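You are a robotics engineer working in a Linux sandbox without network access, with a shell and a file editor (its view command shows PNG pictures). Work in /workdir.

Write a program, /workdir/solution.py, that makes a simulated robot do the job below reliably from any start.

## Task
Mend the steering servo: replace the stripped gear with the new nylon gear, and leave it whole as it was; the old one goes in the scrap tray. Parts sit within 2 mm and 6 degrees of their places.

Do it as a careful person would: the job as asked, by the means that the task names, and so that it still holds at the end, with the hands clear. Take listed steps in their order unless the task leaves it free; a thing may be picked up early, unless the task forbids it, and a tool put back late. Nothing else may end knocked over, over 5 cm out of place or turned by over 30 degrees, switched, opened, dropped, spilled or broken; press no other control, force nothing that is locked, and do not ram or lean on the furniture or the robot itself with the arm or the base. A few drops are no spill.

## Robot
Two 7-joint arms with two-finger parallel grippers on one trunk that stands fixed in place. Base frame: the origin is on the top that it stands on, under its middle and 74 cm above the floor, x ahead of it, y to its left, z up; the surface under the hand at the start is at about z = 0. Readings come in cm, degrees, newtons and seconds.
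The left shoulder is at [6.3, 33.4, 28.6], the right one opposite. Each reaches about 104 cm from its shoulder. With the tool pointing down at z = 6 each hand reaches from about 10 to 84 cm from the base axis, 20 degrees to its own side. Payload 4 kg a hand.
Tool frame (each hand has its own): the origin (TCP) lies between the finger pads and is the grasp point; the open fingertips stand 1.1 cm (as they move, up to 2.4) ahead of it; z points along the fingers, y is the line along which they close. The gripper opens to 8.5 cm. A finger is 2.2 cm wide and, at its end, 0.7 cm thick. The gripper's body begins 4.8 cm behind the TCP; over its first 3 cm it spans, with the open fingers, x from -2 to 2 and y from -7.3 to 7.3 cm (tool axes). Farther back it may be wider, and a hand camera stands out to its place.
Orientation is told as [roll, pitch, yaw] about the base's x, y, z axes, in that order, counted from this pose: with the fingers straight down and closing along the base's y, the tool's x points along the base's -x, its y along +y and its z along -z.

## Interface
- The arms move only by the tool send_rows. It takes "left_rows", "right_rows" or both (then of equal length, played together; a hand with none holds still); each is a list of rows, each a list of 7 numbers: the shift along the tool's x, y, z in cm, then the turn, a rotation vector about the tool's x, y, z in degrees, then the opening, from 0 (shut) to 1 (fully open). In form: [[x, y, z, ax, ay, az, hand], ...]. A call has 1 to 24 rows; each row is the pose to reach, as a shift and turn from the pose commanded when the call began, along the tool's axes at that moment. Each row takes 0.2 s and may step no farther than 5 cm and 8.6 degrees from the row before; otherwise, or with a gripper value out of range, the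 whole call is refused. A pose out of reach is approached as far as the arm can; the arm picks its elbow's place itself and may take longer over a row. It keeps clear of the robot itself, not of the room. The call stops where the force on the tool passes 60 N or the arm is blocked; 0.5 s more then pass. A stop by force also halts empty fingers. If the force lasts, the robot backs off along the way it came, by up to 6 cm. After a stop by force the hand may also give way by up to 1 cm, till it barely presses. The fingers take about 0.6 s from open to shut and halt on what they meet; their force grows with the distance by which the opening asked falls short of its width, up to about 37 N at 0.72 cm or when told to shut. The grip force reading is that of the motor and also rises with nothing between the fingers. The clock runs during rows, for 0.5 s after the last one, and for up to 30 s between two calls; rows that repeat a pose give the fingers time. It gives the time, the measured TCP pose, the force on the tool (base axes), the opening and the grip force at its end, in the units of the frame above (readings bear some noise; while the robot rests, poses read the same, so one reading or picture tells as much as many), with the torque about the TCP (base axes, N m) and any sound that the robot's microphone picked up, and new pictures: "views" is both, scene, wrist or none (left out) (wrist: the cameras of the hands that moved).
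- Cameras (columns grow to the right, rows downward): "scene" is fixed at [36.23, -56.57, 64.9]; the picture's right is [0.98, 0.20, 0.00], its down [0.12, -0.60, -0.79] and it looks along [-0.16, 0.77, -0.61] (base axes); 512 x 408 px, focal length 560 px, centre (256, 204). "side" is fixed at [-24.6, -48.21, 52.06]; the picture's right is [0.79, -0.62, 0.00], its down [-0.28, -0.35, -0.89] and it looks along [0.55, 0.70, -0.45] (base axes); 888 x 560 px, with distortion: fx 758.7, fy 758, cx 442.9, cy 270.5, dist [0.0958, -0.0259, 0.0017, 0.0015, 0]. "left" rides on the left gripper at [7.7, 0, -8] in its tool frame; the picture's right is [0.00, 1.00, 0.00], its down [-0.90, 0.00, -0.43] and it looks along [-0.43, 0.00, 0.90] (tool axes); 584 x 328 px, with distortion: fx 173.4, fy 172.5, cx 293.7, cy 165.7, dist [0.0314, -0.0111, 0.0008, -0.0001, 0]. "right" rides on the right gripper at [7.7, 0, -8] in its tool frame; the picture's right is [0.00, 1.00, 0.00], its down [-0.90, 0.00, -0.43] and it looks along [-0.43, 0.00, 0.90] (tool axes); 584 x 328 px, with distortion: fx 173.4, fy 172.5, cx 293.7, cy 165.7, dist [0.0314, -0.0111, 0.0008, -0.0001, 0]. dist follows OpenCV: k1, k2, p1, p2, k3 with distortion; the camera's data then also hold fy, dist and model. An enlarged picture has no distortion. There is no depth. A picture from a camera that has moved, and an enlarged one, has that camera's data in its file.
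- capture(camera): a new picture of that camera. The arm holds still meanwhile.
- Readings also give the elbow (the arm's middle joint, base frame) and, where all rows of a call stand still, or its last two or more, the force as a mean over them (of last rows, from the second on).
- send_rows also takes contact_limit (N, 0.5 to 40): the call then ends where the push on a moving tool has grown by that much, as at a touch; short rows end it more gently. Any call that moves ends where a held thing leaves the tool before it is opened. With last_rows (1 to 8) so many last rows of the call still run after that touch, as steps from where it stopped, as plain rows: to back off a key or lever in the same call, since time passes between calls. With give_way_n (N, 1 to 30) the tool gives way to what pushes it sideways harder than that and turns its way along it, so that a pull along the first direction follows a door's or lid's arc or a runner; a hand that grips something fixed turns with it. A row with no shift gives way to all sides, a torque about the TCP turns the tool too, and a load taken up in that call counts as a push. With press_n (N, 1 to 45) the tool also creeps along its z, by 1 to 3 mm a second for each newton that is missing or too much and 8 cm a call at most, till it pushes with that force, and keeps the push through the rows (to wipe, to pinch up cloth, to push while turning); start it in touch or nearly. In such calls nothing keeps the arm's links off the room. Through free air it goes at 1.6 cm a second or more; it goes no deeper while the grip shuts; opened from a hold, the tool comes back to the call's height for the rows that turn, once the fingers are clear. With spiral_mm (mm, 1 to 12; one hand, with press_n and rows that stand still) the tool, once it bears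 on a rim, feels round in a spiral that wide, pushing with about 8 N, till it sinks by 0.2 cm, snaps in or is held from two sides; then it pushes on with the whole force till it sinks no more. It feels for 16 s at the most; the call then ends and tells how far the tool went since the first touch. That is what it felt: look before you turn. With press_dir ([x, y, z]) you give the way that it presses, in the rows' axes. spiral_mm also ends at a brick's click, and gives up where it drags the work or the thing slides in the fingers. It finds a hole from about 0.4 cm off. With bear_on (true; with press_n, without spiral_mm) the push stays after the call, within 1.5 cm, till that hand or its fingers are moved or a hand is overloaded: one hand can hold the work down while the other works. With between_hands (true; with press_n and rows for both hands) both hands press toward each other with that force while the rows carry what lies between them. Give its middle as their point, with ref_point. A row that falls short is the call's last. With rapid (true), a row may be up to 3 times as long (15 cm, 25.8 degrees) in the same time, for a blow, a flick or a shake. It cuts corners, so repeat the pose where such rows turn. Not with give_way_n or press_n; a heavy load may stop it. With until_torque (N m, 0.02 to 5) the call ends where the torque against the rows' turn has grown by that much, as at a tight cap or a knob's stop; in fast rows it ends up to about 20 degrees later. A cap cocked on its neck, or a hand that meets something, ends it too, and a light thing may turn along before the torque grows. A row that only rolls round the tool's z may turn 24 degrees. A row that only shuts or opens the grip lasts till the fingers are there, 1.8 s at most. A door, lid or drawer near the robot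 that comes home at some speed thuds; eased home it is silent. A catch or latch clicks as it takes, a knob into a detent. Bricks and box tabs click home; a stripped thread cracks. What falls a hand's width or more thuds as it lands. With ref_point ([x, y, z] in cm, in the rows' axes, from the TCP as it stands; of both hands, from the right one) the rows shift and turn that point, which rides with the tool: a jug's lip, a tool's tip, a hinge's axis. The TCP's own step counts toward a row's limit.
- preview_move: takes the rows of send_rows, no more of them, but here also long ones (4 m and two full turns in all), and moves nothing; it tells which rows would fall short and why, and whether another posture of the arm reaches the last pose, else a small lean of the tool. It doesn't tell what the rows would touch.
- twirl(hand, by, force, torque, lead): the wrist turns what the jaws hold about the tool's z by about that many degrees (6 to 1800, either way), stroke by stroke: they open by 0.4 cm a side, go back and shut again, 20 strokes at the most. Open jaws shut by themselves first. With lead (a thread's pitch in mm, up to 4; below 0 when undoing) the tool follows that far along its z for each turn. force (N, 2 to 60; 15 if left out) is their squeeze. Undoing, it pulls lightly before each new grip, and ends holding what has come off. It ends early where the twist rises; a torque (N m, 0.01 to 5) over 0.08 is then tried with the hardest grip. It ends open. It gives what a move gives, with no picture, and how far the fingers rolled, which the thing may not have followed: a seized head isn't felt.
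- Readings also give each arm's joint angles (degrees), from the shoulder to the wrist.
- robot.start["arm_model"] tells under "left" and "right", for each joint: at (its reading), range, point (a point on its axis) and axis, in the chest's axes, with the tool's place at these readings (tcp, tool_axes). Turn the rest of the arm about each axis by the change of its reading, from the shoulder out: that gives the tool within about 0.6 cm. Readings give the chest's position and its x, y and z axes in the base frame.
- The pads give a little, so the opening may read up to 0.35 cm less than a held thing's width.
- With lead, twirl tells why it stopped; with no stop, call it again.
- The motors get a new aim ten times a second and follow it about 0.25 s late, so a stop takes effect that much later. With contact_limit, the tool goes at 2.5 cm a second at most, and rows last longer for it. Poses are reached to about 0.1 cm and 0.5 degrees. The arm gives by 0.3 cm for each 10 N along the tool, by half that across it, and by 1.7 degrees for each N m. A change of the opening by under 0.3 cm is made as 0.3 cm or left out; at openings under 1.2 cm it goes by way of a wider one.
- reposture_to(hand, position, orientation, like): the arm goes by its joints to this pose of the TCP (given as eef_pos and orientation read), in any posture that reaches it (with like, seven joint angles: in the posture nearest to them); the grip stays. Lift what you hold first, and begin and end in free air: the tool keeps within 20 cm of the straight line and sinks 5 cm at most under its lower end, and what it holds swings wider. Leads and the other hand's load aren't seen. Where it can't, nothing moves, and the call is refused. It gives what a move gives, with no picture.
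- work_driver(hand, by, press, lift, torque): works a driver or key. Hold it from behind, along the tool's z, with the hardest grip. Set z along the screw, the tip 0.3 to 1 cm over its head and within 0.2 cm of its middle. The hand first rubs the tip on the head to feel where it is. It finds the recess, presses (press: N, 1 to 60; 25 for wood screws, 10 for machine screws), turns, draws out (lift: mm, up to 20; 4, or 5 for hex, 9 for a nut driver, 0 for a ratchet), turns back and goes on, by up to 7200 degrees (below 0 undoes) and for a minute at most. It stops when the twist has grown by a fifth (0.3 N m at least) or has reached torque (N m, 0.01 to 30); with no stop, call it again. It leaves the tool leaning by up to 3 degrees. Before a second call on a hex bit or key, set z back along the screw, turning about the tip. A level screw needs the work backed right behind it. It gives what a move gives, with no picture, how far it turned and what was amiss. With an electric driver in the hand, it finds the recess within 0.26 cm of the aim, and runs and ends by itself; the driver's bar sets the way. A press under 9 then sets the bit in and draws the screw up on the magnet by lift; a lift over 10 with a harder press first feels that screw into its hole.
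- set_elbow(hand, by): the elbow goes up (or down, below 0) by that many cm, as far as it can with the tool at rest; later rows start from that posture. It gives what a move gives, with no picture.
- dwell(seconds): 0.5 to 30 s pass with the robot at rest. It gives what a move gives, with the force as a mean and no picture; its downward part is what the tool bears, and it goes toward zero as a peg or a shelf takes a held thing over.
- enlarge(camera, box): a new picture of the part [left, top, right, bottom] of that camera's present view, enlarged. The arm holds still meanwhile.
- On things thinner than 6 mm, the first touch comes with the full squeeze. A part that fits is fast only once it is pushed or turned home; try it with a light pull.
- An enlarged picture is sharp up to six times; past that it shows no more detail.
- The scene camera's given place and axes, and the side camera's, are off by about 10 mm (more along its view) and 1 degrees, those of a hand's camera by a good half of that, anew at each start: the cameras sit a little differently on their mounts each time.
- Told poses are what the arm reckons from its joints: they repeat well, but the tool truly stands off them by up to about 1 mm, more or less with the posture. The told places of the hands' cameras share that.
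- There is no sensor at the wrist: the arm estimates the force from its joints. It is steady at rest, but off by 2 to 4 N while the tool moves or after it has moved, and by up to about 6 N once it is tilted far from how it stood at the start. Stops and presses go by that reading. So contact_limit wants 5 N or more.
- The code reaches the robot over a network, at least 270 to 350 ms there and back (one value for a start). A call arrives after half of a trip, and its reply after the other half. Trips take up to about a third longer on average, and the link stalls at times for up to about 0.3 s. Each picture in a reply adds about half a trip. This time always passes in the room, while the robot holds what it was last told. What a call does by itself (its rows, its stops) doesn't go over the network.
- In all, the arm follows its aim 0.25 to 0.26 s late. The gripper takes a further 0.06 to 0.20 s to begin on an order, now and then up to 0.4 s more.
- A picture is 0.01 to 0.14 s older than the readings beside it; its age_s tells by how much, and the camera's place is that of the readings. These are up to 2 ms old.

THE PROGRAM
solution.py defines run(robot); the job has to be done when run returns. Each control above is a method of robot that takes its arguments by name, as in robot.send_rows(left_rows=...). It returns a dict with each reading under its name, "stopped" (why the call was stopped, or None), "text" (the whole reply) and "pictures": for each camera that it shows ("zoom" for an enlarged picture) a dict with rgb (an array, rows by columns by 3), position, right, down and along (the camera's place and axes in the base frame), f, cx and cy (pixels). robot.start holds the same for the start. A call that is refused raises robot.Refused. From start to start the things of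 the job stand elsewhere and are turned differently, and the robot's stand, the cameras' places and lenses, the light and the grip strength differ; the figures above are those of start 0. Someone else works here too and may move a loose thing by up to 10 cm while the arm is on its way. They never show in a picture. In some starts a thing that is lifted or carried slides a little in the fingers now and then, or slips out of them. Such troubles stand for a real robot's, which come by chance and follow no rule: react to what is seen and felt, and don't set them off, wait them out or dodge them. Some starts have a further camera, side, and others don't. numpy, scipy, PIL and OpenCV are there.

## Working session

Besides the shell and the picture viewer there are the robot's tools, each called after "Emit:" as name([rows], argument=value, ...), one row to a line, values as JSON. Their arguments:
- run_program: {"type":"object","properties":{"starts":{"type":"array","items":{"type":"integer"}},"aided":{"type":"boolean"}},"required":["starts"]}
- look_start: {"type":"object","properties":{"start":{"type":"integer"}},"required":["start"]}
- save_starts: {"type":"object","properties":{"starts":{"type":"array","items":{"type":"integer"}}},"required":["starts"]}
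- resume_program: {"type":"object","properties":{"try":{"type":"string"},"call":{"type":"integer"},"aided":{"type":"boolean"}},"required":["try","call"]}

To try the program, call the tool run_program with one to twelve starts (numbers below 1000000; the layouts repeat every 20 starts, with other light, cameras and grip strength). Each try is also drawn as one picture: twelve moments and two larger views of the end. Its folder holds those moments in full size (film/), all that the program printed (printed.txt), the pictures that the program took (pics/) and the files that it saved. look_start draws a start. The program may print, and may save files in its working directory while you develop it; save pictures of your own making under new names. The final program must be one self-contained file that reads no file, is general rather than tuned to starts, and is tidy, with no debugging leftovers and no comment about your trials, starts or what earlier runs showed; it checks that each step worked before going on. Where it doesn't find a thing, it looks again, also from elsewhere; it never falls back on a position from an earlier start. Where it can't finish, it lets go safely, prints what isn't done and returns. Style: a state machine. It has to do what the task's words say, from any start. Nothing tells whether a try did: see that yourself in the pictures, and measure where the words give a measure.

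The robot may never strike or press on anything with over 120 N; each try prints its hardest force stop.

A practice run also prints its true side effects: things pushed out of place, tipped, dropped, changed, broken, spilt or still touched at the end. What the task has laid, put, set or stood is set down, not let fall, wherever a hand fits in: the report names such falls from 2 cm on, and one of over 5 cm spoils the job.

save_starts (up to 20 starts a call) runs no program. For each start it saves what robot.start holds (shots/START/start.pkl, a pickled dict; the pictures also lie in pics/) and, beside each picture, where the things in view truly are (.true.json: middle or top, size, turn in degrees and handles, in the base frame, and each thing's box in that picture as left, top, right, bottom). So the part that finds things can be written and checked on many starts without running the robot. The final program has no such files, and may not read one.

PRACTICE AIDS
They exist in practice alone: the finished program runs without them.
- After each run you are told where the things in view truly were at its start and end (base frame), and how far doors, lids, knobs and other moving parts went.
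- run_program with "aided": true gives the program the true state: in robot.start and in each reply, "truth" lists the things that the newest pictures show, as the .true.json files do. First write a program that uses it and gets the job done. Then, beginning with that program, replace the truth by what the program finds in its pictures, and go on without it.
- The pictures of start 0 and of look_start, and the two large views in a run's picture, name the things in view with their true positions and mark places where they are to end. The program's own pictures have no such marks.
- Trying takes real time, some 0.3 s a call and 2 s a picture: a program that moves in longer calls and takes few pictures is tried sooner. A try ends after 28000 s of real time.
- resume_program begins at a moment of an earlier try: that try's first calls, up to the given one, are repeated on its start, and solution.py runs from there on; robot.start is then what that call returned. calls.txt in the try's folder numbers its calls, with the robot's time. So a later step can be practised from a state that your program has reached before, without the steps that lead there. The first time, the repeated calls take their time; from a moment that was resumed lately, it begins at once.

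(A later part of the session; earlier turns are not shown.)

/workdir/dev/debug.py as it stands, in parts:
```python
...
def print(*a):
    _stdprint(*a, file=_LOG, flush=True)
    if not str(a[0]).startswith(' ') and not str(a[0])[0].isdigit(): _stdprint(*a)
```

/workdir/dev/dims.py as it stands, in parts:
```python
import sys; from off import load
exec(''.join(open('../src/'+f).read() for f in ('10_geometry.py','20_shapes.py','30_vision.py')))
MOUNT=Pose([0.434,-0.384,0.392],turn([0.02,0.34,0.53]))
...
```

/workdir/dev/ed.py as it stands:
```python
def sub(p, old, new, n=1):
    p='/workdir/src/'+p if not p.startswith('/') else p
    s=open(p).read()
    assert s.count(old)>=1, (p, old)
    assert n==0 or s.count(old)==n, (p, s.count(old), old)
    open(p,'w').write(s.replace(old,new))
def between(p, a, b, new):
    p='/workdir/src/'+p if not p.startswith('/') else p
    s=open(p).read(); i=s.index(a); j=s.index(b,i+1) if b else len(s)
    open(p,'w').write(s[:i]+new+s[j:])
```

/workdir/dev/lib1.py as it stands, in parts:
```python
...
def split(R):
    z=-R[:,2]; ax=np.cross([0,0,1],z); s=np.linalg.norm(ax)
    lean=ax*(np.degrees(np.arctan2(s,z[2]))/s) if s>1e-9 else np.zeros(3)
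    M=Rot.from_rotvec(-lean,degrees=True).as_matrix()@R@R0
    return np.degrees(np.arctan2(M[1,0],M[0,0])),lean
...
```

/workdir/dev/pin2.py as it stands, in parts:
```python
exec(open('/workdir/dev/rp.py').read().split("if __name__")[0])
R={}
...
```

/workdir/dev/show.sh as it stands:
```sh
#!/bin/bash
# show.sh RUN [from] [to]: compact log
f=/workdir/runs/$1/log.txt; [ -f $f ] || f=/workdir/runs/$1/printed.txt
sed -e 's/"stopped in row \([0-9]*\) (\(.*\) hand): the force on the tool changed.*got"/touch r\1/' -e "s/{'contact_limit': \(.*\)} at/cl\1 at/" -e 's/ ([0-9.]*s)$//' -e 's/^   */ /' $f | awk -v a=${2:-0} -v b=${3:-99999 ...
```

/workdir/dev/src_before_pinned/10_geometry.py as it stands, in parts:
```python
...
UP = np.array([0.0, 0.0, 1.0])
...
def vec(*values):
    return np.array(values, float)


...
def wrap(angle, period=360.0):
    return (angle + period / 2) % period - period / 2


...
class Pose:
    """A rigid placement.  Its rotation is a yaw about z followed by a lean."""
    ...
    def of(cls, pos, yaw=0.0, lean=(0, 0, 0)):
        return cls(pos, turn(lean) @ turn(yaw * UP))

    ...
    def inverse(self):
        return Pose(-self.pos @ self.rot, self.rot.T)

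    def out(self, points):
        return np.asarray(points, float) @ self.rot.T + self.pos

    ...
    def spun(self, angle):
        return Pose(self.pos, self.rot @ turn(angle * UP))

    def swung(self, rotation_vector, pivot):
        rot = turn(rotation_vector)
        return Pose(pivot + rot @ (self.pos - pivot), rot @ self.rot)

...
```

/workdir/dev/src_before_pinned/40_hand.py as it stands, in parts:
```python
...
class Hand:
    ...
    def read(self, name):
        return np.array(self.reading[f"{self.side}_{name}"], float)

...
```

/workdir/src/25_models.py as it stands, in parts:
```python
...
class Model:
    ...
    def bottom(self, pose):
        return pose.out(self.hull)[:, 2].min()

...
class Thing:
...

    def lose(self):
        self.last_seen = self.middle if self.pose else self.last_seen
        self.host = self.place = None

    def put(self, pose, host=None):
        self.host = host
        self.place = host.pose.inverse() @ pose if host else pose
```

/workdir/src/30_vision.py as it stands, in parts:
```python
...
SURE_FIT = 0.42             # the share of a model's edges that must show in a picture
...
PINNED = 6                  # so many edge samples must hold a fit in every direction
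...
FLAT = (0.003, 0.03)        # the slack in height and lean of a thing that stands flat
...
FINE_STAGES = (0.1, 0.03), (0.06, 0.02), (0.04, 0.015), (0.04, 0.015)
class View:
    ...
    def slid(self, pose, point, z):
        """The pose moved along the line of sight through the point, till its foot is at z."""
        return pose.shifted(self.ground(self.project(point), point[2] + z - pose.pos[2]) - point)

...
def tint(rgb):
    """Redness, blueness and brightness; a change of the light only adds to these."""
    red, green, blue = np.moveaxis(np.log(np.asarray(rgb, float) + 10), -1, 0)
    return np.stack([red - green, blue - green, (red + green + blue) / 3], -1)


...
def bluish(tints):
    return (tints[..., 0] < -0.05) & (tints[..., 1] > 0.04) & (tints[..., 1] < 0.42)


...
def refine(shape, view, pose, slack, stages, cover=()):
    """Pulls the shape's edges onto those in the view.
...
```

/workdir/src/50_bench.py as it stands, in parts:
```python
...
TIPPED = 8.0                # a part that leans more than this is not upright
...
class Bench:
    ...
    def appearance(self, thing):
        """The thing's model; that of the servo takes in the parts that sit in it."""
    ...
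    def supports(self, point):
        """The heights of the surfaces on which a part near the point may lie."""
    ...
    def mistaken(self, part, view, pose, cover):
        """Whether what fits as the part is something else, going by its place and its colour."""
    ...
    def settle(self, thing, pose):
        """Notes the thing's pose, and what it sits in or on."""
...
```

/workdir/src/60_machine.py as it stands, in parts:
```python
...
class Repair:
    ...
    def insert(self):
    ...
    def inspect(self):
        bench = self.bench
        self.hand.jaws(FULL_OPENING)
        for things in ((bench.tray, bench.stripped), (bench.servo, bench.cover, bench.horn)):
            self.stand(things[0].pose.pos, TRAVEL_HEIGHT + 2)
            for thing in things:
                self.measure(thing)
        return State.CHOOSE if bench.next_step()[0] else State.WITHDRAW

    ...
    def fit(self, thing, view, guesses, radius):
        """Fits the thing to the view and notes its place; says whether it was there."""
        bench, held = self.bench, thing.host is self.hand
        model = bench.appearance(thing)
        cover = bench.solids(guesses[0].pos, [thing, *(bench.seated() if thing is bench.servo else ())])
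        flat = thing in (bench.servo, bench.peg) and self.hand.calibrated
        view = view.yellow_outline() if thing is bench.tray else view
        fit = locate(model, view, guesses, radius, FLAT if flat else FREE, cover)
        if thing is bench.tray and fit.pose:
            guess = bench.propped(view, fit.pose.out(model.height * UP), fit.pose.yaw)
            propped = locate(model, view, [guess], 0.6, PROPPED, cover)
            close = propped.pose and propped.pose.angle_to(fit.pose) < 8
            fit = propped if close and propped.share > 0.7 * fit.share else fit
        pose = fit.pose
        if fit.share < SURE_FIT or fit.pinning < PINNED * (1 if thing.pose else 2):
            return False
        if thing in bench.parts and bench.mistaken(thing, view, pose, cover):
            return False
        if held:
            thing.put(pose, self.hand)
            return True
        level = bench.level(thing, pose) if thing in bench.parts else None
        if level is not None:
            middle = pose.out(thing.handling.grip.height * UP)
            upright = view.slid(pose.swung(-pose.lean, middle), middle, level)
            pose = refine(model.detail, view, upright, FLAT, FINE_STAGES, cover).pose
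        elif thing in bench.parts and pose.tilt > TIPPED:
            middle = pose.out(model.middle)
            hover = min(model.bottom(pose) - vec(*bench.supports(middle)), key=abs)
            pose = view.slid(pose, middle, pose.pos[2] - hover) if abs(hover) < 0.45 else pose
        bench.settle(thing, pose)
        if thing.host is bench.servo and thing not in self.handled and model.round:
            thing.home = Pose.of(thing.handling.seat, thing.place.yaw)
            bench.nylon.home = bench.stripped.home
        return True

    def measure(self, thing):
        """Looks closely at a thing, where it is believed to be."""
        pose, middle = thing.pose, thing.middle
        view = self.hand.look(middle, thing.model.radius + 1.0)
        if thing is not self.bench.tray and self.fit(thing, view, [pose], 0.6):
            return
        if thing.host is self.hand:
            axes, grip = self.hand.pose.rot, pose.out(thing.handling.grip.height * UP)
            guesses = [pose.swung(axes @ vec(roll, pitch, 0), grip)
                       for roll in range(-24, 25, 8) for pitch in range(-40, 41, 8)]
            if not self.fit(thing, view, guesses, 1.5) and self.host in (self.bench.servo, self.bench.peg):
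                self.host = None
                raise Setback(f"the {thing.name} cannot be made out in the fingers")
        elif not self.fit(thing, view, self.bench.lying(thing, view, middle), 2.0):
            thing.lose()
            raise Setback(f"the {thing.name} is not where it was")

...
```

```bash
cd /workdir && dev/show.sh 026_start124 | grep -A130 DROP | grep -v "^ L0.*n=1 share 0.[6789]" | cut -c1-190
```

```text
DROP ('nylon gear', 'servo')
 258.6 CARRY right nylon gear -> servo
CARRY: the nylon gear left the fingers
 258.6 RECOVER right nylon gear -> servo
 TRUE steering servo [21.1, 9.0, 4.2] -152.0 0; nylon gear [21.3, 0.8, 1.9] 179.0 180; output gear [16.3, -9.6, 3.3] -163.0 0; gear cover [23.0, -2.7, 2.4] -160.0 0; blue servo horn [17.0, 1
 258.6 SEARCH right nylon gear -> servo
 L040 n=248 share 0.40 [19.71  6.77  6.68] yaw 25.8 tilt 89.5
 L041 n=62 share 0.93 [21.2   0.83  2.79] yaw -97.0 tilt 178.7
 273.0 PLAN right nylon gear -> servo
 grasp [21.54  0.35  3.97] yaw 125.1 tilt 28.0 berth [12.71 -0.27  2.64] yaw 80.0 tilt 138.0 goal [12.4  -0.02  3.97] yaw 140.0 tilt 13.8 lift 0.0
 273.0 APPROACH right nylon gear -> None
 296.4 GRASP right nylon gear -> None
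 send cl6.0 at [21.59  0.44  3.94] err [ 0.    0.01 -0.03] F [ 0.5 -1.   0.7] w 3.43 
 308.0 CARRY right nylon gear -> None
 nylon gear in hand: [ 0.04 -0.02 -1.29] yaw -87.8 tilt 150.9 [ -38.61 -145.87    0.  ]
 312.0 PLAN right nylon gear -> None
 grasp [12.52  0.03 15.19] yaw 140.0 tilt 13.7 berth [26.58 20.67  2.64] yaw 79.2 tilt 138.0 goal [26.29 20.73  3.9 ] yaw 144.9 tilt 14.7 lift 0.0
 312.0 CARRY right nylon gear -> None
 nylon gear in hand: [-0.04 -0.04 -1.19] yaw -96.7 tilt 150.6 [ -36.86 -145.97    0.  ]
 318.2 PLAN right nylon gear -> None
 grasp [26.33 20.7  15.09] yaw 144.7 tilt 14.6 berth [26.58 20.67  2.64] yaw 69.1 tilt 138.0 goal [26.25 20.74  3.79] yaw 144.7 tilt 14.2 lift 0.3
 318.2 CARRY right nylon gear -> None
 L046 n=1 share 0.58 [26.68 20.63 13.99] yaw 59.6 tilt 138.1
 nylon gear in hand: [-0.01 -0.06 -1.24] yaw -106.0 tilt 150.6 [ -36.02 -146.2     0.  ]
 321.5 PLAN right nylon gear -> None
 grasp [26.35 20.68 15.19] yaw 144.6 tilt 14.1 berth [26.58 20.67  2.64] yaw 59.1 tilt 138.0 goal [26.25 20.72  3.84] yaw 144.6 tilt 14.2 lift 0.3
 321.5 CARRY right nylon gear -> None
 nylon gear in hand: [-0.05 -0.04 -1.19] yaw -96.8 tilt 150.5 [ -37.19 -145.86    0.  ]
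 326.0 PLAN right nylon gear -> None
 grasp [26.25 20.72 15.13] yaw 144.7 tilt 14.1 berth [26.58 20.67  2.64] yaw 69.2 tilt 138.0 goal [26.25 20.75  3.78] yaw 144.7 tilt 14.2 lift 0.3
 326.0 CARRY right nylon gear -> None
 L048 n=1 share 0.57 [26.57 20.66 13.94] yaw 79.5 tilt 138.2
 nylon gear in hand: [-0.01 -0.04 -1.21] yaw -86.3 tilt 150.6 [ -36.55 -146.14    0.  ]
 329.3 PLAN right nylon gear -> None
 grasp [26.26 20.71 15.11] yaw 144.6 tilt 14.1 berth [26.58 20.67  2.64] yaw 79.3 tilt 138.0 goal [26.27 20.72  3.81] yaw 144.6 tilt 14.3 lift 0.3
 329.3 CARRY right nylon gear -> None
 L049 n=1 share 0.57 [26.64 20.58 13.97] yaw 68.5 tilt 137.5
 nylon gear in hand: [-0.02 -0.05 -1.19] yaw -95.5 tilt 150.4 [ -35.35 -146.22    0.  ]
 332.6 PLAN right nylon gear -> None
 grasp [26.32 20.64 15.12] yaw 144.7 tilt 14.3 berth [26.58 20.67  2.64] yaw 69.2 tilt 138.0 goal [26.27 20.72  3.79] yaw 144.5 tilt 14.0 lift 0.3
 332.6 CARRY right nylon gear -> None
 L050 n=1 share 0.58 [26.66 20.58 13.96] yaw 68.5 tilt 138.1
 nylon gear in hand: [-0.03 -0.07 -1.2 ] yaw -95.9 tilt 150.5 [ -36.11 -146.12    0.  ]
 335.8 ALIGN right nylon gear -> None
 nylon gear in hand: [-0.02 -0.04 -1.24] yaw -105.2 tilt 150.7 [ -36.15 -146.3     0.  ]
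ALIGN: the nylon gear slid in the fingers
 339.4 RECOVER right nylon gear -> None
 TRUE steering servo [21.1, 9.0, 4.2] -152.0 0; nylon gear [27.1, 20.3, 5.0] -159.0 138; output gear [16.3, -9.6, 3.3] -163.0 0; gear cover [23.0, -2.7, 2.4] -160.0 0; blue servo horn [17.0,
 344.8 PLAN right nylon gear -> None
 grasp [26.27 20.72 14.02] yaw 144.7 tilt 14.2 berth [26.58 20.67  2.64] yaw 60.0 tilt 138.0 goal [26.25 20.74  3.84] yaw 144.6 tilt 14.3 lift 0.3
 344.8 CARRY right nylon gear -> None
 nylon gear in hand: [ 0.04 -0.01 -1.26] yaw -104.1 tilt 150.7 [ -35.09 -146.58    0.  ]
 348.1 ALIGN right nylon gear -> None
 nylon gear in hand: [ 0.03 -0.09 -1.32] yaw -113.6 tilt 151.1 [ -34.65 -147.11    0.  ]
ALIGN: the nylon gear slid in the fingers
 352.0 RECOVER right nylon gear -> None
 TRUE steering servo [21.1, 9.0, 4.2] -152.0 0; nylon gear [27.2, 20.3, 5.1] -159.0 138; output gear [16.3, -9.6, 3.3] -163.0 0; gear cover [23.0, -2.7, 2.4] -160.0 0; blue servo horn [17.0,
 357.5 PLAN right nylon gear -> None
 grasp [26.31 20.71 14.04] yaw 144.6 tilt 14.2 berth [26.58 20.67  2.64] yaw 50.6 tilt 138.0 goal [26.25 20.69  3.92] yaw 144.3 tilt 14.5 lift 0.0
 357.5 CARRY right nylon gear -> None
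 nylon gear in hand: [-0.01 -0.07 -1.23] yaw -114.7 tilt 150.8 [ -35.63 -146.53    0.  ]
 360.9 ALIGN right nylon gear -> None
 nylon gear in hand: [-0.03 -0.03 -1.18] yaw -124.3 tilt 150.7 [ -34.79 -146.61    0.  ]
ALIGN: the nylon gear slid in the fingers
 364.4 RECOVER right nylon gear -> None
 TRUE steering servo [21.1, 9.0, 4.2] -152.0 0; nylon gear [27.1, 20.3, 5.0] -159.0 138; output gear [16.3, -9.6, 3.3] -163.0 0; gear cover [23.0, -2.7, 2.4] -160.0 0; blue servo horn [17.0,
 369.9 PLAN right nylon gear -> None
 grasp [26.29 20.72 14.04] yaw 144.6 tilt 14.4 berth [26.58 20.67  2.64] yaw 40.0 tilt 138.0 goal [26.27 20.75  3.78] yaw 144.4 tilt 14.1 lift 0.3
 369.9 CARRY right nylon gear -> None
 L056 n=1 share 0.59 [26.68 20.66 14.03] yaw 38.4 tilt 137.8
 nylon gear in hand: [-0.08 -0.05 -1.2 ] yaw -125.5 tilt 150.6 [ -35.77 -146.26    0.  ]
 373.1 ALIGN right nylon gear -> None
 nylon gear in hand: [-0.03 -0.06 -1.19] yaw -125.2 tilt 150.6 [ -35.31 -146.43    0.  ]
 378.8 LAY right nylon gear -> None
 send cl6.0 at [26.23 20.68  4.5 ] err [-0.01 -0.04  0.  ] F [1.1 1.5 1.4] w 2.27 
 send cl6.0 at [26.22 20.75  4.16] err [-0.02  0.03  0.06] F [1.1 1.  1.1] w 2.27 
 383.8 RELEASE right nylon gear -> None
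 388.9 PLAN right nylon gear -> servo
 grasp [27.47 19.9   3.92] yaw -34.9 tilt 35.0 berth [13.8  -0.37  2.06] yaw -71.6 tilt 66.0 goal [14.58 -0.08  3.63] yaw -160.0 tilt 36.9 lift 0.3
 388.9 APPROACH right nylon gear -> None
 410.1 PLAN right nylon gear -> servo
 grasp [27.42 20.01  3.92] yaw -34.7 tilt 35.0 berth [13.8  -0.37  2.06] yaw -61.5 tilt 66.0 goal [14.58 -0.09  3.64] yaw -160.0 tilt 36.7 lift 0.3
 410.1 APPROACH right nylon gear -> None
 426.1 PLAN right nylon gear -> servo
 grasp [27.44 20.01  3.92] yaw -34.7 tilt 35.0 berth [13.8  -0.37  2.06] yaw -71.5 tilt 66.0 goal [14.58 -0.09  3.64] yaw -160.0 tilt 36.7 lift 0.3
 426.1 APPROACH right nylon gear -> None
 441.8 PLAN right nylon gear -> servo
 grasp [27.44 20.    3.92] yaw -34.6 tilt 35.0 berth [13.8  -0.37  2.06] yaw -61.4 tilt 66.0 goal [14.58 -0.09  3.64] yaw -160.0 tilt 36.7 lift 0.3
 441.8 APPROACH right nylon gear -> None
 455.4 PLAN right nylon gear -> servo
 grasp [27.4  20.    3.92] yaw -34.6 tilt 35.0 berth [13.8  -0.37  2.06] yaw -51.2 tilt 66.0 goal [14.58 -0.08  3.63] yaw -160.0 tilt 37.0 lift 0.3
 455.4 APPROACH right nylon gear -> None
 470.8 PLAN right nylon gear -> servo
 grasp [27.42 19.99  3.92] yaw -34.7 tilt 35.0 berth [13.8  -0.37  2.06] yaw -41.5 tilt 66.0 goal [14.58 -0.09  3.64] yaw -160.0 tilt 36.6 lift 0.3
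 470.8 APPROACH right nylon gear -> None
 486.2 GRASP right nylon gear -> None
 send cl6.0 at [27.41 20.01  3.91] err [-0.01  0.02 -0.01] F [1.  0.8 0.2] w 3.43 
GRASP: something slipped out of the right hand
 498.0 RECOVER right nylon gear -> None
 TRUE steering servo [21.1, 9.0, 4.2] -152.0 0; brass gear [22.6, 9.8, 6.0] -152.0 0; nylon gear [31.3, 16.4, 0.9] -110.0 32; output gear [16.3, -9.6, 3.3] -163.0 0; gear cover [23.0, -2.7, 
 499.8 SEARCH right nylon gear -> None
 L070 n=62 share 0.45 [30.4  16.67  0.8 ] yaw 80.8 tilt 30.8
 503.8 PLAN right nylon gear -> servo
 grasp [31.29 16.64  3.54] yaw -2.3 tilt 14.0 berth [21.01  8.95  5.5 ] yaw 102.1 tilt 0.0 goal [20.4   8.74  8.31] yaw 19.0 tilt 16.8 lift 0.0
 503.8 APPROACH right nylon gear -> servo
 511.2 PLAN right nylon gear -> servo
 grasp [31.97 16.38  2.76] yaw -2.2 tilt 7.0 berth [21.01  8.95  5.5 ] yaw -77.9 tilt 0.0 goal [21.17  9.01  8.33] yaw -160.7 tilt 25.1 lift 0.0
```

```bash
cd /workdir && python - <<'EOF'
import sys; sys.path.insert(0,'/workdir/dev')
from ed import *
V,Bn,M='30_vision.py','50_bench.py','60_machine.py'
sub('25_models.py','''    def lose(self):''','''    def steadied(self, pose):
        """The pose, spun back by whole teeth toward the last one if the part lies face down."""
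        if not self.pose or pose.tilt < 45:
            return pose
        spin = (self.pose.inverse() @ pose).yaw
        return pose.spun(wrap(spin, self.handling.pitch) - spin)

    def lose(self):''')
between(M,'''        pose = fit.pose
        if fit.share < SURE_FIT''','''    def measure(self, thing)''','''        if fit.share < SURE_FIT or fit.pinning < PINNED * (1 if thing.pose else 2):
            return False
        if thing in bench.parts:
            return self.note_part(thing, view, thing.steadied(fit.pose), cover)
        bench.settle(thing, fit.pose)
        return True

    def note_part(self, part, view, pose, cover):
        """Notes a part's place, sharpened by what it lies on; says whether it was that part."""
        bench, model = self.bench, part.model
        if bench.mistaken(part, view, pose, cover):
            return False
        if part.host is self.hand:
            part.put(pose, self.hand)
            return True
        level = bench.level(part, pose)
        if level is not None:
            middle = pose.out(part.handling.grip.height * UP)
            upright = view.slid(pose.swung(-pose.lean, middle), middle, level)
            pose = refine(model.detail, view, upright, FLAT, FINE_STAGES, cover).pose
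        elif pose.tilt > TIPPED:
            middle = pose.out(model.middle)
            hover = min(model.bottom(pose) - vec(*bench.supports(middle)), key=abs)
            pose = view.slid(pose, middle, pose.pos[2] - hover) if abs(hover) < 0.45 else pose
        bench.settle(part, pose)
        if part.host is bench.servo and part not in self.handled and model.round:
            part.home = Pose.of(part.handling.seat, part.place.yaw)
            bench.nylon.home = bench.stripped.home
        return True

''')
sub(M,'''        bench, held = self.bench, thing.host is self.hand
        model = bench.appearance(thing)
''','''        bench = self.bench
        model = bench.appearance(thing)
''')
EOF
./build.sh drop
```

```text
1932 solution.py
```

Emit:
run_program(starts=[119,120,121,124,126,130,100,101,102,103], aided=true)

```text
start 119: the program ran to its end; ended at 343 s after 255 calls; force stops 0; side effects: sv worn on the floor; sv worn was dropped, not set down; picture: runs/027_start119/film.png
truly, at the start (base frame, cm): steering servo middle [31.3, 14.5, 4.2], turned -138.0 degrees; nylon gear middle [19.0, 8.3, 1.9], turned -60.0 degrees; gear cover middle [31.5, 14.6, 6.5], turned -138.0 degrees; blue servo horn middle [30.1, 13.3, 8.5], turned -138.0 degrees; scrap tray top [27.7, -2.6, 1.5], turned -96.0 degrees; leaflet middle [51.6, -8.5, 13.3], turned -139.0 degrees; scrap tray middle [27.7, -2.6, 2.4], turned -96.0 degrees; repair board middle [30.1, 7.4, 1.4], turned -134.0 degrees; teal club t-shirt middle [69.5, 43.9, 4.3], its own corners (two of the hem, then the upper outer ends) [[77.9, 53.2, 0.9], [69.2, 41.3, 0.2], [69.0, 58.2, 0.3], [79.7, 45.3, 0.1]], the middle of its top edge [58.3, 36.7, 1.1], 13% lying open
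truly, at the end (base frame, cm): steering servo middle [31.3, 14.4, 4.2], turned -138.0 degrees; brass gear middle [32.6, 15.6, 6.0], turned -138.0 degrees; nylon gear middle [19.0, 8.3, 1.9], turned -60.0 degrees; output gear middle [19.9, 2.0, 3.3], turned -143.0 degrees; gear cover middle [43.5, 11.7, 2.4], turned -148.0 degrees; blue servo horn middle [38.1, 7.4, 1.8], turned -110.0 degrees; scrap tray top [27.7, -2.6, 1.5], turned -96.0 degrees; repair board middle [30.1, 7.4, 1.4], turned -134.0 degrees; scrap tray middle [27.7, -2.6, 2.4], turned -96.0 degrees; leaflet middle [51.6, -8.5, 13.3], turned -139.0 degrees; teal club t-shirt middle [69.5, 43.9, 4.3], its own corners (two of the hem, then the upper outer ends) [[77.9, 53.2, 0.9], [69.2, 41.3, 0.2], [69.0, 58.2, 0.3], [79.7, 45.3, 0.1]], the middle of its top edge [58.3, 36.7, 1.1], 13% lying open
CARRY: the spot on the board is not free
CARRY: something slipped out of the right hand
DROP ('stripped gear', 'scrap tray')
CARRY: the stripped gear left the fingers
SEARCH: the stripped gear is nowhere to be seen
WITHDRAW: the right hand did not get where it was sent
Not done: the stripped gear is not in the scrap tray; the nylon gear is not in the servo; the output gear is not in the servo; the gear cover is not in the servo; the servo horn is not in the servo

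start 120: the program ran to its end; ended at 410 s after 271 calls; force stops 0; side effects: none; picture: runs/027_start120/film.png
truly, at the start (base frame, cm): steering servo middle [27.2, 9.8, 4.2], turned -100.0 degrees; nylon gear middle [23.6, -11.6, 1.9], turned -4.0 degrees; gear cover middle [27.3, 10.0, 6.5], turned -100.0 degrees; blue servo horn middle [26.9, 8.1, 8.5], turned -100.0 degrees; scrap tray top [14.4, -2.9, 1.1], turned -15.0 degrees; leaflet middle [50.9, 12.0, 13.3], turned -94.0 degrees; repair board middle [25.9, 6.4, 1.4], turned -86.0 degrees; scrap tray middle [14.3, -2.9, 2.0], turned -15.0 degrees; teal club t-shirt middle [28.1, 60.2, 4.3], its own corners (two of the hem, then the upper outer ends) [[27.4, 72.7, 0.9], [29.7, 58.2, 0.2], [17.6, 69.9, 0.3], [34.4, 68.4, 0.1]], the middle of its top edge [25.3, 47.2, 1.1], 13% lying open
truly, at the end (base frame, cm): steering servo middle [27.3, 9.7, 4.2], turned -100.0 degrees; brass gear middle [27.6, 11.3, 6.0], turned -100.0 degrees; nylon gear middle [27.3, 9.7, 6.3], turned 20.0 degrees; output gear middle [27.0, 8.0, 7.1], turned -99.0 degrees; gear cover middle [38.5, 15.8, 1.3], turned -92.0 degrees; blue servo horn middle [18.5, 16.8, 1.8], turned -89.0 degrees; stripped gear middle [11.8, -4.1, 1.6], turned -90.0 degrees; scrap tray top [13.3, -3.8, 1.0], turned -2.0 degrees; teal club t-shirt middle [28.1, 60.2, 4.3], its own corners (two of the hem, then the upper outer ends) [[27.4, 72.7, 0.9], [29.7, 58.2, 0.2], [17.6, 69.9, 0.3], [34.4, 68.4, 0.1]], the middle of its top edge [25.3, 47.2, 1.1], 13% lying open
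DROP ('gear cover', None)
CARRY: the gear cover left the fingers
PLAN: there is no way to move the gear cover
Not done: the gear cover is not in the servo; the servo horn is not in the servo

start 121: the program ran to its end; ended at 586 s after 360 calls; force stops 0; side effects: none; picture: runs/027_start121/film.png
truly, at the start (base frame, cm): steering servo middle [35.2, 24.0, 4.2], turned -164.0 degrees; nylon gear middle [20.5, 1.9, 1.9], turned 172.0 degrees; gear cover middle [35.4, 24.0, 6.5], turned -164.0 degrees; blue servo horn middle [33.6, 23.5, 8.5], turned -164.0 degrees; scrap tray top [7.1, 8.2, 1.5], turned -55.0 degrees; leaflet middle [44.6, 1.8, 13.3], turned -137.0 degrees; repair board middle [26.2, 16.6, 1.4], turned -132.0 degrees; teal club t-shirt middle [62.4, 51.0, 4.3], its own corners (two of the hem, then the upper outer ends) [[70.8, 60.3, 0.9], [62.2, 48.4, 0.2], [61.9, 65.3, 0.3], [72.7, 52.3, 0.1]], the middle of its top edge [51.2, 43.8, 1.1], 13% lying open; scrap tray middle [7.1, 8.2, 2.4], turned -55.0 degrees
truly, at the end (base frame, cm): steering servo middle [35.2, 24.1, 4.2], turned -163.0 degrees; nylon gear middle [35.2, 24.1, 6.3], turned 166.0 degrees; gear cover middle [35.4, 24.1, 6.5], turned -163.0 degrees; blue servo horn middle [33.6, 23.6, 8.5], turned -163.0 degrees; stripped gear middle [7.2, 8.2, 2.3], turned -140.0 degrees; scrap tray top [7.2, 8.2, 1.5], turned -55.0 degrees; repair board middle [26.2, 16.7, 1.4], turned -132.0 degrees; leaflet middle [44.6, 1.8, 13.3], turned -137.0 degrees; scrap tray middle [7.2, 8.2, 2.4], turned -55.0 degrees; teal club t-shirt middle [62.4, 51.0, 4.3], its own corners (two of the hem, then the upper outer ends) [[70.8, 60.3, 0.9], [62.2, 48.4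, 0.2], [61.9, 65.3, 0.3], [72.7, 52.3, 0.1]], the middle of its top edge [51.2, 43.8, 1.1], 13% lying open
DROP ('gear cover', None)
CARRY: the gear cover left the fingers
APPROACH: the nylon gear is not where it was
The servo is mended.

start 124: the program ran to its end; ended at 530 s after 340 calls; force stops 0; side effects: none; picture: runs/027_start124/film.png
truly, at the start (base frame, cm): steering servo middle [21.1, 9.0, 4.2], turned -152.0 degrees; nylon gear middle [11.9, -18.3, 1.9], turned 42.0 degrees; gear cover middle [21.3, 9.1, 6.5], turned -152.0 degrees; blue servo horn middle [19.6, 8.2, 8.5], turned -152.0 degrees; scrap tray top [24.1, -15.0, 1.5], turned -92.0 degrees; leaflet middle [47.7, 6.7, 13.3], turned -87.0 degrees; scrap tray middle [24.1, -15.0, 2.4], turned -92.0 degrees; repair board middle [20.2, 1.2, 1.4], turned -92.0 degrees
truly, at the end (base frame, cm): steering servo middle [21.1, 8.9, 4.2], turned -152.0 degrees; nylon gear middle [21.1, 8.8, 6.3], turned 58.0 degrees; gear cover middle [21.3, 9.0, 6.5], turned -152.0 degrees; blue servo horn middle [19.7, 8.0, 8.5], turned -151.0 degrees; stripped gear middle [24.0, -14.8, 2.3], turned 179.0 degrees; scrap tray top [24.1, -14.9, 1.5], turned -92.0 degrees; repair board middle [20.2, 1.3, 1.4], turned -92.0 degrees; leaflet middle [47.7, 6.7, 13.3], turned -87.0 degrees; scrap tray middle [24.1, -14.9, 2.4], turned -92.0 degrees; teal club t-shirt middle [23.1, 55.2, 4.3], its own corners (two of the hem, then the upper outer ends) [[22.5, 67.7, 0.9], [24.7, 53.2, 0.2], [12.6, 64.9, 0.3], [29.4, 63.4, 0.1]], the middle of its top edge [20.3, 42.2, 1.1], 13% lying open
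APPROACH: the nylon gear is not where it was
DROP ('nylon gear', 'servo')
CARRY: the nylon gear left the fingers
The servo is mended.

start 126: the program ran to its end; ended at 470 s after 306 calls; force stops 0; side effects: none; picture: runs/027_start126/film.png
truly, at the start (base frame, cm): steering servo middle [35.4, 12.7, 4.2], turned 176.0 degrees; nylon gear middle [23.7, 8.1, 1.9], turned -51.0 degrees; gear cover middle [35.6, 12.7, 6.5], turned 176.0 degrees; blue servo horn middle [33.7, 12.8, 8.5], turned 176.0 degrees; scrap tray top [14.4, -2.4, 1.5], turned 70.0 degrees; leaflet middle [50.0, -7.8, 13.3], turned -129.0 degrees; teal club t-shirt middle [69.5, 43.9, 4.3], its own corners (two of the hem, then the upper outer ends) [[77.9, 53.2, 0.9], [69.2, 41.3, 0.2], [69.0, 58.2, 0.3], [79.7, 45.3, 0.1]], the middle of its top edge [58.3, 36.7, 1.1], 13% lying open; repair board middle [31.7, 10.0, 1.4], turned -129.0 degrees
truly, at the end (base frame, cm): steering servo middle [35.5, 12.7, 4.2], turned 175.0 degrees; nylon gear middle [35.5, 12.7, 6.3], turned -94.0 degrees; gear cover middle [35.7, 12.7, 6.5], turned 175.0 degrees; blue servo horn middle [33.8, 12.9, 8.5], turned 176.0 degrees; stripped gear middle [14.5, -2.4, 2.3], turned 160.0 degrees; scrap tray top [14.4, -2.4, 1.5], turned 70.0 degrees; repair board middle [31.7, 10.1, 1.4], turned -129.0 degrees; leaflet middle [50.0, -7.8, 13.3], turned -129.0 degrees; scrap tray middle [14.4, -2.4, 2.4], turned 70.0 degrees
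DROP ('nylon gear', 'servo')
CARRY: the nylon gear left the fingers
The servo is mended.

start 130: the program ran to its end; ended at 487 s after 313 calls; force stops 0; side effects: none; picture: runs/027_start130/film.png
truly, at the start (base frame, cm): steering servo middle [40.3, 17.1, 4.2], turned -137.0 degrees; nylon gear middle [16.8, -2.7, 1.9], turned -78.0 degrees; gear cover middle [40.5, 17.2, 6.5], turned -137.0 degrees; blue servo horn middle [39.1, 15.9, 8.5], turned -137.0 degrees; scrap tray top [35.8, -0.1, 1.5], turned -34.0 degrees; leaflet middle [49.4, -10.7, 13.3], turned -134.0 degrees; scrap tray middle [35.8, -0.1, 2.4], turned -34.0 degrees; teal club t-shirt middle [69.5, 43.9, 4.3], its own corners (two of the hem, then the upper outer ends) [[77.9, 53.2, 0.9], [69.2, 41.3, 0.2], [69.0, 58.2, 0.3], [79.7, 45.3, 0.1]], the middle of its top edge [58.3, 36.7, 1.1], 13% lying open; repair board middle [34.8, 7.8, 1.4], turned -134.0 degrees
truly, at the end (base frame, cm): steering servo middle [40.4, 17.0, 4.2], turned -138.0 degrees; nylon gear middle [40.4, 17.0, 6.3], turned -138.0 degrees; gear cover middle [40.5, 17.2, 6.5], turned -138.0 degrees; blue servo horn middle [39.2, 15.9, 8.5], turned -138.0 degrees; stripped gear middle [35.9, 0.0, 2.3], turned -120.0 degrees; scrap tray top [35.8, -0.1, 1.5], turned -34.0 degrees; repair board middle [34.8, 7.8, 1.4], turned -134.0 degrees; scrap tray middle [35.8, -0.1, 2.4], turned -34.0 degrees; leaflet middle [49.4, -10.7, 13.3], turned -134.0 degrees
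CARRY: the spot on the board is not free
DROP ('output gear', 'peg')
CARRY: the output gear left the fingers
The servo is mended.

start 100: the program ran to its end; ended at 582 s after 362 calls; force stops 0; side effects: none; picture: runs/027_start100/film.png
truly, at the start (base frame, cm): steering servo middle [27.2, 9.8, 4.2], turned -100.0 degrees; nylon gear middle [23.6, -11.6, 1.9], turned -4.0 degrees; gear cover middle [27.3, 10.0, 6.5], turned -100.0 degrees; blue servo horn middle [26.9, 8.1, 8.5], turned -100.0 degrees; scrap tray top [14.4, -2.9, 1.1], turned -15.0 degrees; leaflet middle [50.9, 12.0, 13.3], turned -94.0 degrees; repair board middle [25.9, 6.4, 1.4], turned -86.0 degrees; scrap tray middle [14.3, -2.9, 2.0], turned -15.0 degrees; teal club t-shirt middle [28.2, 60.2, 4.3], its own corners (two of the hem, then the upper outer ends) [[27.5, 72.7, 0.9], [29.8, 58.2, 0.2], [17.6, 69.9, 0.3], [34.4, 68.4, 0.1]], the middle of its top edge [25.3, 47.2, 1.1], 13% lying open
truly, at the end (base frame, cm): steering servo middle [27.3, 9.7, 4.2], turned -100.0 degrees; nylon gear middle [27.3, 9.7, 6.3], turned -13.0 degrees; gear cover middle [27.4, 9.9, 6.5], turned -100.0 degrees; blue servo horn middle [27.1, 8.0, 8.5], turned -99.0 degrees; stripped gear middle [11.7, -4.5, 1.6], turned -95.0 degrees; scrap tray top [13.0, -4.1, 1.0], turned 2.0 degrees; repair board middle [25.9, 6.4, 1.4], turned -86.0 degrees; leaflet middle [50.9, 12.0, 13.3], turned -94.0 degrees; scrap tray middle [12.9, -4.1, 1.9], turned 2.0 degrees; teal club t-shirt middle [28.2, 60.2, 4.3], its own corners (two of the hem, then the upper outer ends) [[27.5, 72.7, 0.9], [29.8, 58.2, 0.2], [17.6, 69.9, 0.3], [34.4, 68.4, 0.1]], the middle of its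 top edge [25.3, 47.2, 1.1], 13% lying open
DROP ('nylon gear', 'servo')
CARRY: the nylon gear left the fingers
The servo is mended.

start 101: the program ran to its end; ended at 252 s after 213 calls; force stops 0; side effects: none; picture: runs/027_start101/film.png
truly, at the start (base frame, cm): steering servo middle [35.2, 24.0, 4.2], turned -164.0 degrees; nylon gear middle [20.5, 1.9, 1.9], turned 172.0 degrees; gear cover middle [35.4, 24.0, 6.5], turned -164.0 degrees; blue servo horn middle [33.6, 23.5, 8.5], turned -164.0 degrees; scrap tray top [7.1, 8.2, 1.5], turned -55.0 degrees; leaflet middle [44.6, 1.8, 13.3], turned -137.0 degrees; repair board middle [26.2, 16.6, 1.4], turned -132.0 degrees; scrap tray middle [7.1, 8.2, 2.4], turned -55.0 degrees; teal club t-shirt middle [62.4, 51.0, 4.3], its own corners (two of the hem, then the upper outer ends) [[70.8, 60.3, 0.9], [62.2, 48.4, 0.2], [61.9, 65.3, 0.3], [72.7, 52.3, 0.1]], the middle of its top edge [51.2, 43.8, 1.1], 13% lying open
truly, at the end (base frame, cm): steering servo middle [35.2, 23.9, 4.2], turned -164.0 degrees; brass gear middle [36.8, 24.3, 6.0], turned -164.0 degrees; nylon gear middle [20.5, 1.9, 1.9], turned 172.0 degrees; output gear middle [33.6, 23.4, 7.1], turned -171.0 degrees; gear cover middle [32.4, 28.0, 4.9], turned -79.0 degrees; blue servo horn middle [23.0, 23.2, 1.8], turned -160.0 degrees; stripped gear middle [35.2, 23.8, 6.3], turned -147.0 degrees; scrap tray top [7.1, 8.2, 1.5], turned -55.0 degrees; repair board middle [26.2, 16.6, 1.4], turned -132.0 degrees; leaflet middle [44.6, 1.8, 13.3], turned -137.0 degrees; scrap tray middle [7.1, 8.2, 2.4], turned -55.0 degrees; teal club t-shirt middle [62.4, 51.0, 4.3], its own corners (two of the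 hem, then the upper outer ends) [[70.8, 60.3, 0.9], [62.2, 48.4, 0.2], [61.9, 65.3, 0.3], [72.7, 52.3, 0.1]], the middle of its top edge [51.2, 43.8, 1.1], 13% lying open
CARRY: the spot on the board is not free
CARRY: the spot on the board is not free
CARRY: the spot on the board is not free
CARRY: the spot on the board is not free
CARRY: the spot on the board is not free
CARRY: the spot on the board is not free
CARRY: the spot on the board is not free
CARRY: the spot on the board is not free
CARRY: the spot on the board is not free
CARRY: the spot on the board is not free
CARRY: the spot on the board is not free
CARRY: the spot on the board is not free
CARRY: the spot on the board is not free
CARRY: the spot on the board is not free
CARRY: the spot on the board is not free
CARRY: the spot on the board is not free
CARRY: the spot on the board is not free
CARRY: the spot on the board is not free
CARRY: the spot on the board is not free
CARRY: the spot on the board is not free
CARRY: the spot on the board is not free
CARRY: the spot on the board is not free
CARRY: the spot on the board is not free
CARRY: the spot on the board is not free
ALIGN: the right hand did not get where it was sent
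RECOVER: the right hand did not get where it was sent
CHOOSE: too many attempts
Not done: the stripped gear is not in the scrap tray; the nylon gear is not in the servo; the gear cover is not in the servo; the servo horn is not in the servo

start 102: the program ran to its end; ended at 595 s after 375 calls; force stops 0; side effects: none; picture: runs/027_start102/film.png
truly, at the start (base frame, cm): steering servo middle [39.9, 14.8, 4.2], turned -132.0 degrees; nylon gear middle [30.4, 4.8, 1.9], turned 139.0 degrees; gear cover middle [40.0, 14.9, 6.5], turned -132.0 degrees; blue servo horn middle [38.7, 13.5, 8.5], turned -132.0 degrees; scrap tray top [23.0, -3.4, 1.5], turned -162.0 degrees; leaflet middle [49.5, -11.4, 13.3], turned -137.0 degrees; scrap tray middle [23.0, -3.4, 2.4], turned -162.0 degrees; repair board middle [36.0, 10.3, 1.4], turned -129.0 degrees; teal club t-shirt middle [69.5, 43.9, 4.3], its own corners (two of the hem, then the upper outer ends) [[77.9, 53.2, 0.9], [69.2, 41.3, 0.2], [69.0, 58.2, 0.3], [79.7, 45.3, 0.1]], the middle of its top edge [58.3, 36.7, 1.1], 13% lying open
truly, at the end (base frame, cm): steering servo middle [39.9, 14.8, 4.2], turned -132.0 degrees; nylon gear middle [39.9, 14.8, 6.3], turned -166.0 degrees; gear cover middle [40.1, 15.0, 6.5], turned -132.0 degrees; blue servo horn middle [38.8, 13.6, 8.5], turned -131.0 degrees; stripped gear middle [23.1, -3.4, 2.3], turned -81.0 degrees; scrap tray top [23.0, -3.4, 1.5], turned -162.0 degrees; repair board middle [36.0, 10.3, 1.4], turned -129.0 degrees; leaflet middle [49.5, -11.4, 13.3], turned -137.0 degrees; scrap tray middle [23.0, -3.4, 2.4], turned -162.0 degrees; teal club t-shirt middle [69.5, 43.9, 4.3], its own corners (two of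 the hem, then the upper outer ends) [[77.9, 53.2, 0.9], [69.2, 41.3, 0.2], [69.0, 58.2, 0.3], [79.7, 45.3, 0.1]], the middle of its top edge [58.3, 36.7, 1.1], 13% lying open
DROP ('gear cover', None)
CARRY: the gear cover left the fingers
SEARCH: the right hand did not get where it was sent
SEARCH: the right hand did not get where it was sent
The servo is mended.

start 103: the program ran to its end; ended at 426 s after 278 calls; force stops 0; side effects: none; picture: runs/027_start103/film.png
truly, at the start (base frame, cm): steering servo middle [27.1, -4.2, 4.2], turned -137.0 degrees; nylon gear middle [20.5, 4.1, 1.9], turned 103.0 degrees; gear cover middle [27.3, -4.1, 6.5], turned -137.0 degrees; blue servo horn middle [25.9, -5.4, 8.5], turned -137.0 degrees; scrap tray top [35.3, 6.8, 1.5], turned -150.0 degrees; leaflet middle [45.3, -14.7, 13.3], turned -139.0 degrees; scrap tray middle [35.3, 6.8, 2.4], turned -150.0 degrees; teal club t-shirt middle [62.4, 36.8, 4.3], its own corners (two of the hem, then the upper outer ends) [[70.8, 46.1, 0.9], [62.2, 34.3, 0.2], [61.9, 51.2, 0.3], [72.7, 38.2, 0.1]], the middle of its top edge [51.2, 29.7, 1.1], 13% lying open; repair board middle [26.7, 0.1, 1.4], turned -132.0 degrees
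truly, at the end (base frame, cm): steering servo middle [27.1, -4.2, 4.2], turned -137.0 degrees; nylon gear middle [27.1, -4.2, 6.3], turned 103.0 degrees; output gear middle [25.9, -5.4, 7.1], turned -137.0 degrees; gear cover middle [27.3, -4.1, 6.5], turned -137.0 degrees; blue servo horn middle [19.4, 9.5, 0.9], turned -132.0 degrees; stripped gear middle [35.3, 6.8, 2.3], turned -60.0 degrees; scrap tray top [35.3, 6.9, 1.5], turned -150.0 degrees; leaflet middle [45.3, -14.7, 13.3], turned -139.0 degrees
DROP ('servo horn', None)
CARRY: the servo horn left the fingers
PLAN: there is no way to move the servo horn
Not done: the servo horn is not in the servo
```

```bash
cd /workdir && dev/show.sh 027_start101 90 150 | cut -c1-200 | head -60; ls runs/027_start101/pics | head -40 | tr '\n' ' '; grep -n enlarge runs/027_start101/calls.txt | sed -n 14,30p | cut -c1-120
```

```text
 90.5 ALIGN right servo horn -> None
 L024 n=1 share 0.89 [23.15 22.96  4.14] yaw -160.1 tilt 0.3
 servo horn in hand: [ 0.04 -0.01 -2.7 ] yaw 60.1 tilt 0.7 [-0.37  0.59  0.  ]
 95.6 LAY right servo horn -> None
 send cl6.0 at [23.07 22.99  4.09] err [-0.09  0.03 -0.05] F [ 0.6  0.3 -0.4] w 2.55 
 send cl6.0 at [23.12 23.05  3.78] err [-0.04  0.09  2.04] F [ 0.3 -0.5  1.9] w 2.55 [touch r8]
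 101.6 RELEASE right servo horn -> None
 L025 n=1 share 0.91 [23.08 23.08  1.06] yaw -160.3 tilt 1.0
 106.5 PLAN right gear cover -> None
 grasp [35.52 23.93  7.98] yaw -163.6 tilt 0.0 berth [26.28 11.53  1.1 ] yaw -160.0 tilt 0.0 goal [26.28 11.53  3.9 ] yaw -160.0 tilt 0.0 lift 0.0
 106.5 APPROACH right gear cover -> None
 L026 n=1 share 0.76 [35.28 23.87  1.1 ] yaw -163.5 tilt 0.0
 L027 n=1 share 0.85 [35.44 23.94  5.15] yaw -163.5 tilt 1.2
 gear cover in servo: [-0.2   0.01  4.08] yaw 0.0 tilt 0.0 
 112.4 GRASP right gear cover -> None
 send cl6.0 at [35.43 23.95  7.93] err [-0.05  0.02 -0.04] F [-0.8  0.3  0.6] w 4.63 
 send  at [35.52 23.99  9.21] err [ 0.04  0.06 -0.01] F [ 0.2 -0.6 -0.2] w 3.51 ['heard: pop']
 126.6 CARRY right gear cover -> None
CARRY: the spot on the board is not free
 129.0 RECOVER right gear cover -> None
 TRUE steering servo [35.2, 23.9, 4.2] -164.0 0; brass gear [36.8, 24.3, 6.0] -164.0 0; nylon gear [20.5, 1.9, 1.9] 172.0 0; output gear [33.6, 23.4, 7.1] -162.0 0; gear cover [23.3, 10.6, 12.0] -160.
 129.0 PLAN right gear cover -> None
 grasp [23.35 10.56 14.02] yaw -160.0 tilt 0.3 berth [24.69 14.27  1.1 ] yaw -160.3 tilt 0.0 goal [24.65 14.36  3.92] yaw -160.0 tilt 0.2 lift 0.0
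 129.0 CARRY right gear cover -> None
CARRY: the spot on the board is not free
 133.4 RECOVER right gear cover -> None
 TRUE steering servo [35.2, 23.9, 4.2] -164.0 0; brass gear [36.8, 24.3, 6.0] -164.0 0; nylon gear [20.5, 1.9, 1.9] 172.0 0; output gear [33.6, 23.4, 7.1] -162.0 0; gear cover [21.8, 13.4, 12.0] -160.
 133.4 PLAN right gear cover -> None
 grasp [21.78 13.35 13.98] yaw -160.0 tilt 0.3 berth [23.91  9.61  1.1 ] yaw -160.3 tilt 0.0 goal [23.88  9.71  3.92] yaw -160.0 tilt 0.2 lift 0.0
 133.4 CARRY right gear cover -> None
CARRY: the spot on the board is not free
 136.3 RECOVER right gear cover -> None
 TRUE steering servo [35.2, 23.9, 4.2] -164.0 0; brass gear [36.8, 24.3, 6.0] -164.0 0; nylon gear [20.5, 1.9, 1.9] 172.0 0; output gear [33.6, 23.4, 7.1] -162.0 0; gear cover [21.0, 8.7, 12.0] -160.0
 136.3 PLAN right gear cover -> None
 grasp [21.    8.68 14.04] yaw -160.1 tilt 0.2 berth [27.89 14.11  1.1 ] yaw -160.3 tilt 0.0 goal [27.85 14.2   3.92] yaw -160.0 tilt 0.2 lift 0.0
 136.3 CARRY right gear cover -> None
CARRY: the spot on the board is not free
 140.7 RECOVER right gear cover -> None
 TRUE steering servo [35.2, 23.9, 4.2] -164.0 0; brass gear [36.8, 24.3, 6.0] -164.0 0; nylon gear [20.5, 1.9, 1.9] 172.0 0; output gear [33.6, 23.4, 7.1] -162.0 0; gear cover [24.9, 13.2, 12.0] -160.
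 140.7 PLAN right gear cover -> None
 grasp [24.96 13.16 14.  ] yaw -159.6 tilt 0.2 berth [21.78 15.5   1.1 ] yaw -160.3 tilt 0.0 goal [21.74 15.6   3.92] yaw -160.0 tilt 0.2 lift 0.0
 140.7 CARRY right gear cover -> None
CARRY: the spot on the board is not free
 143.8 RECOVER right gear cover -> None
 TRUE steering servo [35.2, 23.9, 4.2] -164.0 0; brass gear [36.8, 24.3, 6.0] -164.0 0; nylon gear [20.5, 1.9, 1.9] 172.0 0; output gear [33.6, 23.4, 7.1] -162.0 0; gear cover [18.9, 14.6, 11.9] -160.
 143.8 PLAN right gear cover -> None
 grasp [18.9  14.52 13.93] yaw -160.1 tilt 0.2 berth [25.93 17.18  1.1 ] yaw -160.3 tilt 0.0 goal [25.89 17.27  3.92] yaw -160.0 tilt 0.2 lift 0.0
 143.8 CARRY right gear cover -> None
CARRY: the spot on the board is not free
 146.7 RECOVER right gear cover -> None
 TRUE steering servo [35.2, 23.9, 4.2] -164.0 0; brass gear [36.8, 24.3, 6.0] -164.0 0; nylon gear [20.5, 1.9, 1.9] 172.0 0; output gear [33.6, 23.4, 7.1] -162.0 0; gear cover [23.0, 16.3, 12.0] -160.
 146.7 PLAN right gear cover -> None
 grasp [23.04 16.24 14.05] yaw -160.1 tilt 0.2 berth [22.33 12.35  1.1 ] yaw -160.3 tilt 0.0 goal [22.29 12.44  3.92] yaw -160.0 tilt 0.2 lift 0.0
 146.7 CARRY right gear cover -> None
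CARRY: the spot on the board is not free
000_left.json 000_left.png 000_right.json 000_right.png 000_scene.json 000_scene.png 000_side.json 000_side.png 007_zoom.json 007_zoom.png 012_zoom.json 012_zoom.png 016_zoom.json 016_zoom.png 021_zoom.json 021_zoom.png 026_zoom.json 026_zoom.png 031_zoom.json 031_zoom.png 036_zoom.json 036_zoom.png 041_zoom.json 041_zoom.png 046_zoom.json 046_zoom.png 051_zoom.json 051_zoom.png 056_zoom.json 056_zoom.png 061_zoom.json 061_zoom.png 065_zoom.json 065_zoom.png 073_zoom.json 073_zoom.png 074_zoom.json 074_zoom.png 084_zoom.json 084_zoom.png 60:60 77.5 s enlarge
61:61 78.2 s enlarge
69:69 90.9 s enlarge
70:70 91.4 s enlarge
72:72 94.0 s enlarge
79:79 106.9 s enlarge
84:84 112.7 s enlarge
85:85 113.3 s enlarge
93:93 129.4 s enlarge
98:98 133.8 s enlarge
102:102 136.7 s enlarge
107:107 141.1 s enlarge
111:111 144.2 s enlarge
115:115 147.0 s enlarge
120:120 151.4 s enlarge
125:125 155.5 s enlarge
129:129 158.6 s enlarge
```

```bash
cd /workdir && ls runs/027_start101/pics | grep zoom.png | sed -n 14,26p | tr '\n' ' '; cat > /tmp/t.py <<'EOF'
exec(open('/workdir/dev/rp.py').read().split("if __name__")[0])
ims=[]
for fn in sys.argv[1:]:
    im=cv2.imread(fn)[...,::-1]; t=tint(im); b=bluish(t)
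    print(fn,np.median(t[100:200,400:500].reshape(-1,3),0),t[100:200,400:500].reshape(-1,3).std(0),np.median(im[100:200,400:500].reshape(-1,3),0))
    ims.append(np.vstack([im,np.dstack([b*255]*3).astype(np.uint8)]))
cv2.imwrite('/tmp/m.png',np.hstack(ims)[...,::-1])
EOF
ls runs/027_start101/pics/*zoom.png | sed -n '15p;20p;21p' | xargs python /tmp/t.py
```

```text
073_zoom.png 074_zoom.png 084_zoom.png 085_zoom.png 088_zoom.png 097_zoom.png 103_zoom.png 104_zoom.png 114_zoom.png 119_zoom.png 123_zoom.png 128_zoom.png 132_zoom.png runs/027_start101/pics/074_zoom.png [-0.26  0.24  4.73] [0.49 0.11 0.14] [ 81.  99. 127.]
runs/027_start101/pics/103_zoom.png [-0.26  0.23  4.63] [0.24 0.27 0.12] [ 71.  94. 111.]
runs/027_start101/pics/104_zoom.png [-0.27  0.24  4.65] [0.01 0.01 0.06] [ 71.  95. 124.]
```

```bash
cd /workdir && python /tmp/t.py runs/027_start101/pics/{114,119,128}_zoom.png
```

```text
runs/027_start101/pics/114_zoom.png [-0.25  0.21  4.55] [0.24 0.27 0.2 ] [68. 86. 84.]
runs/027_start101/pics/119_zoom.png [-0.27  0.24  4.57] [0.02 0.02 0.15] [ 65.  88. 114.]
runs/027_start101/pics/128_zoom.png [-0.26  0.23  4.61] [0.22 0.24 0.16] [ 72.  92. 107.]
```

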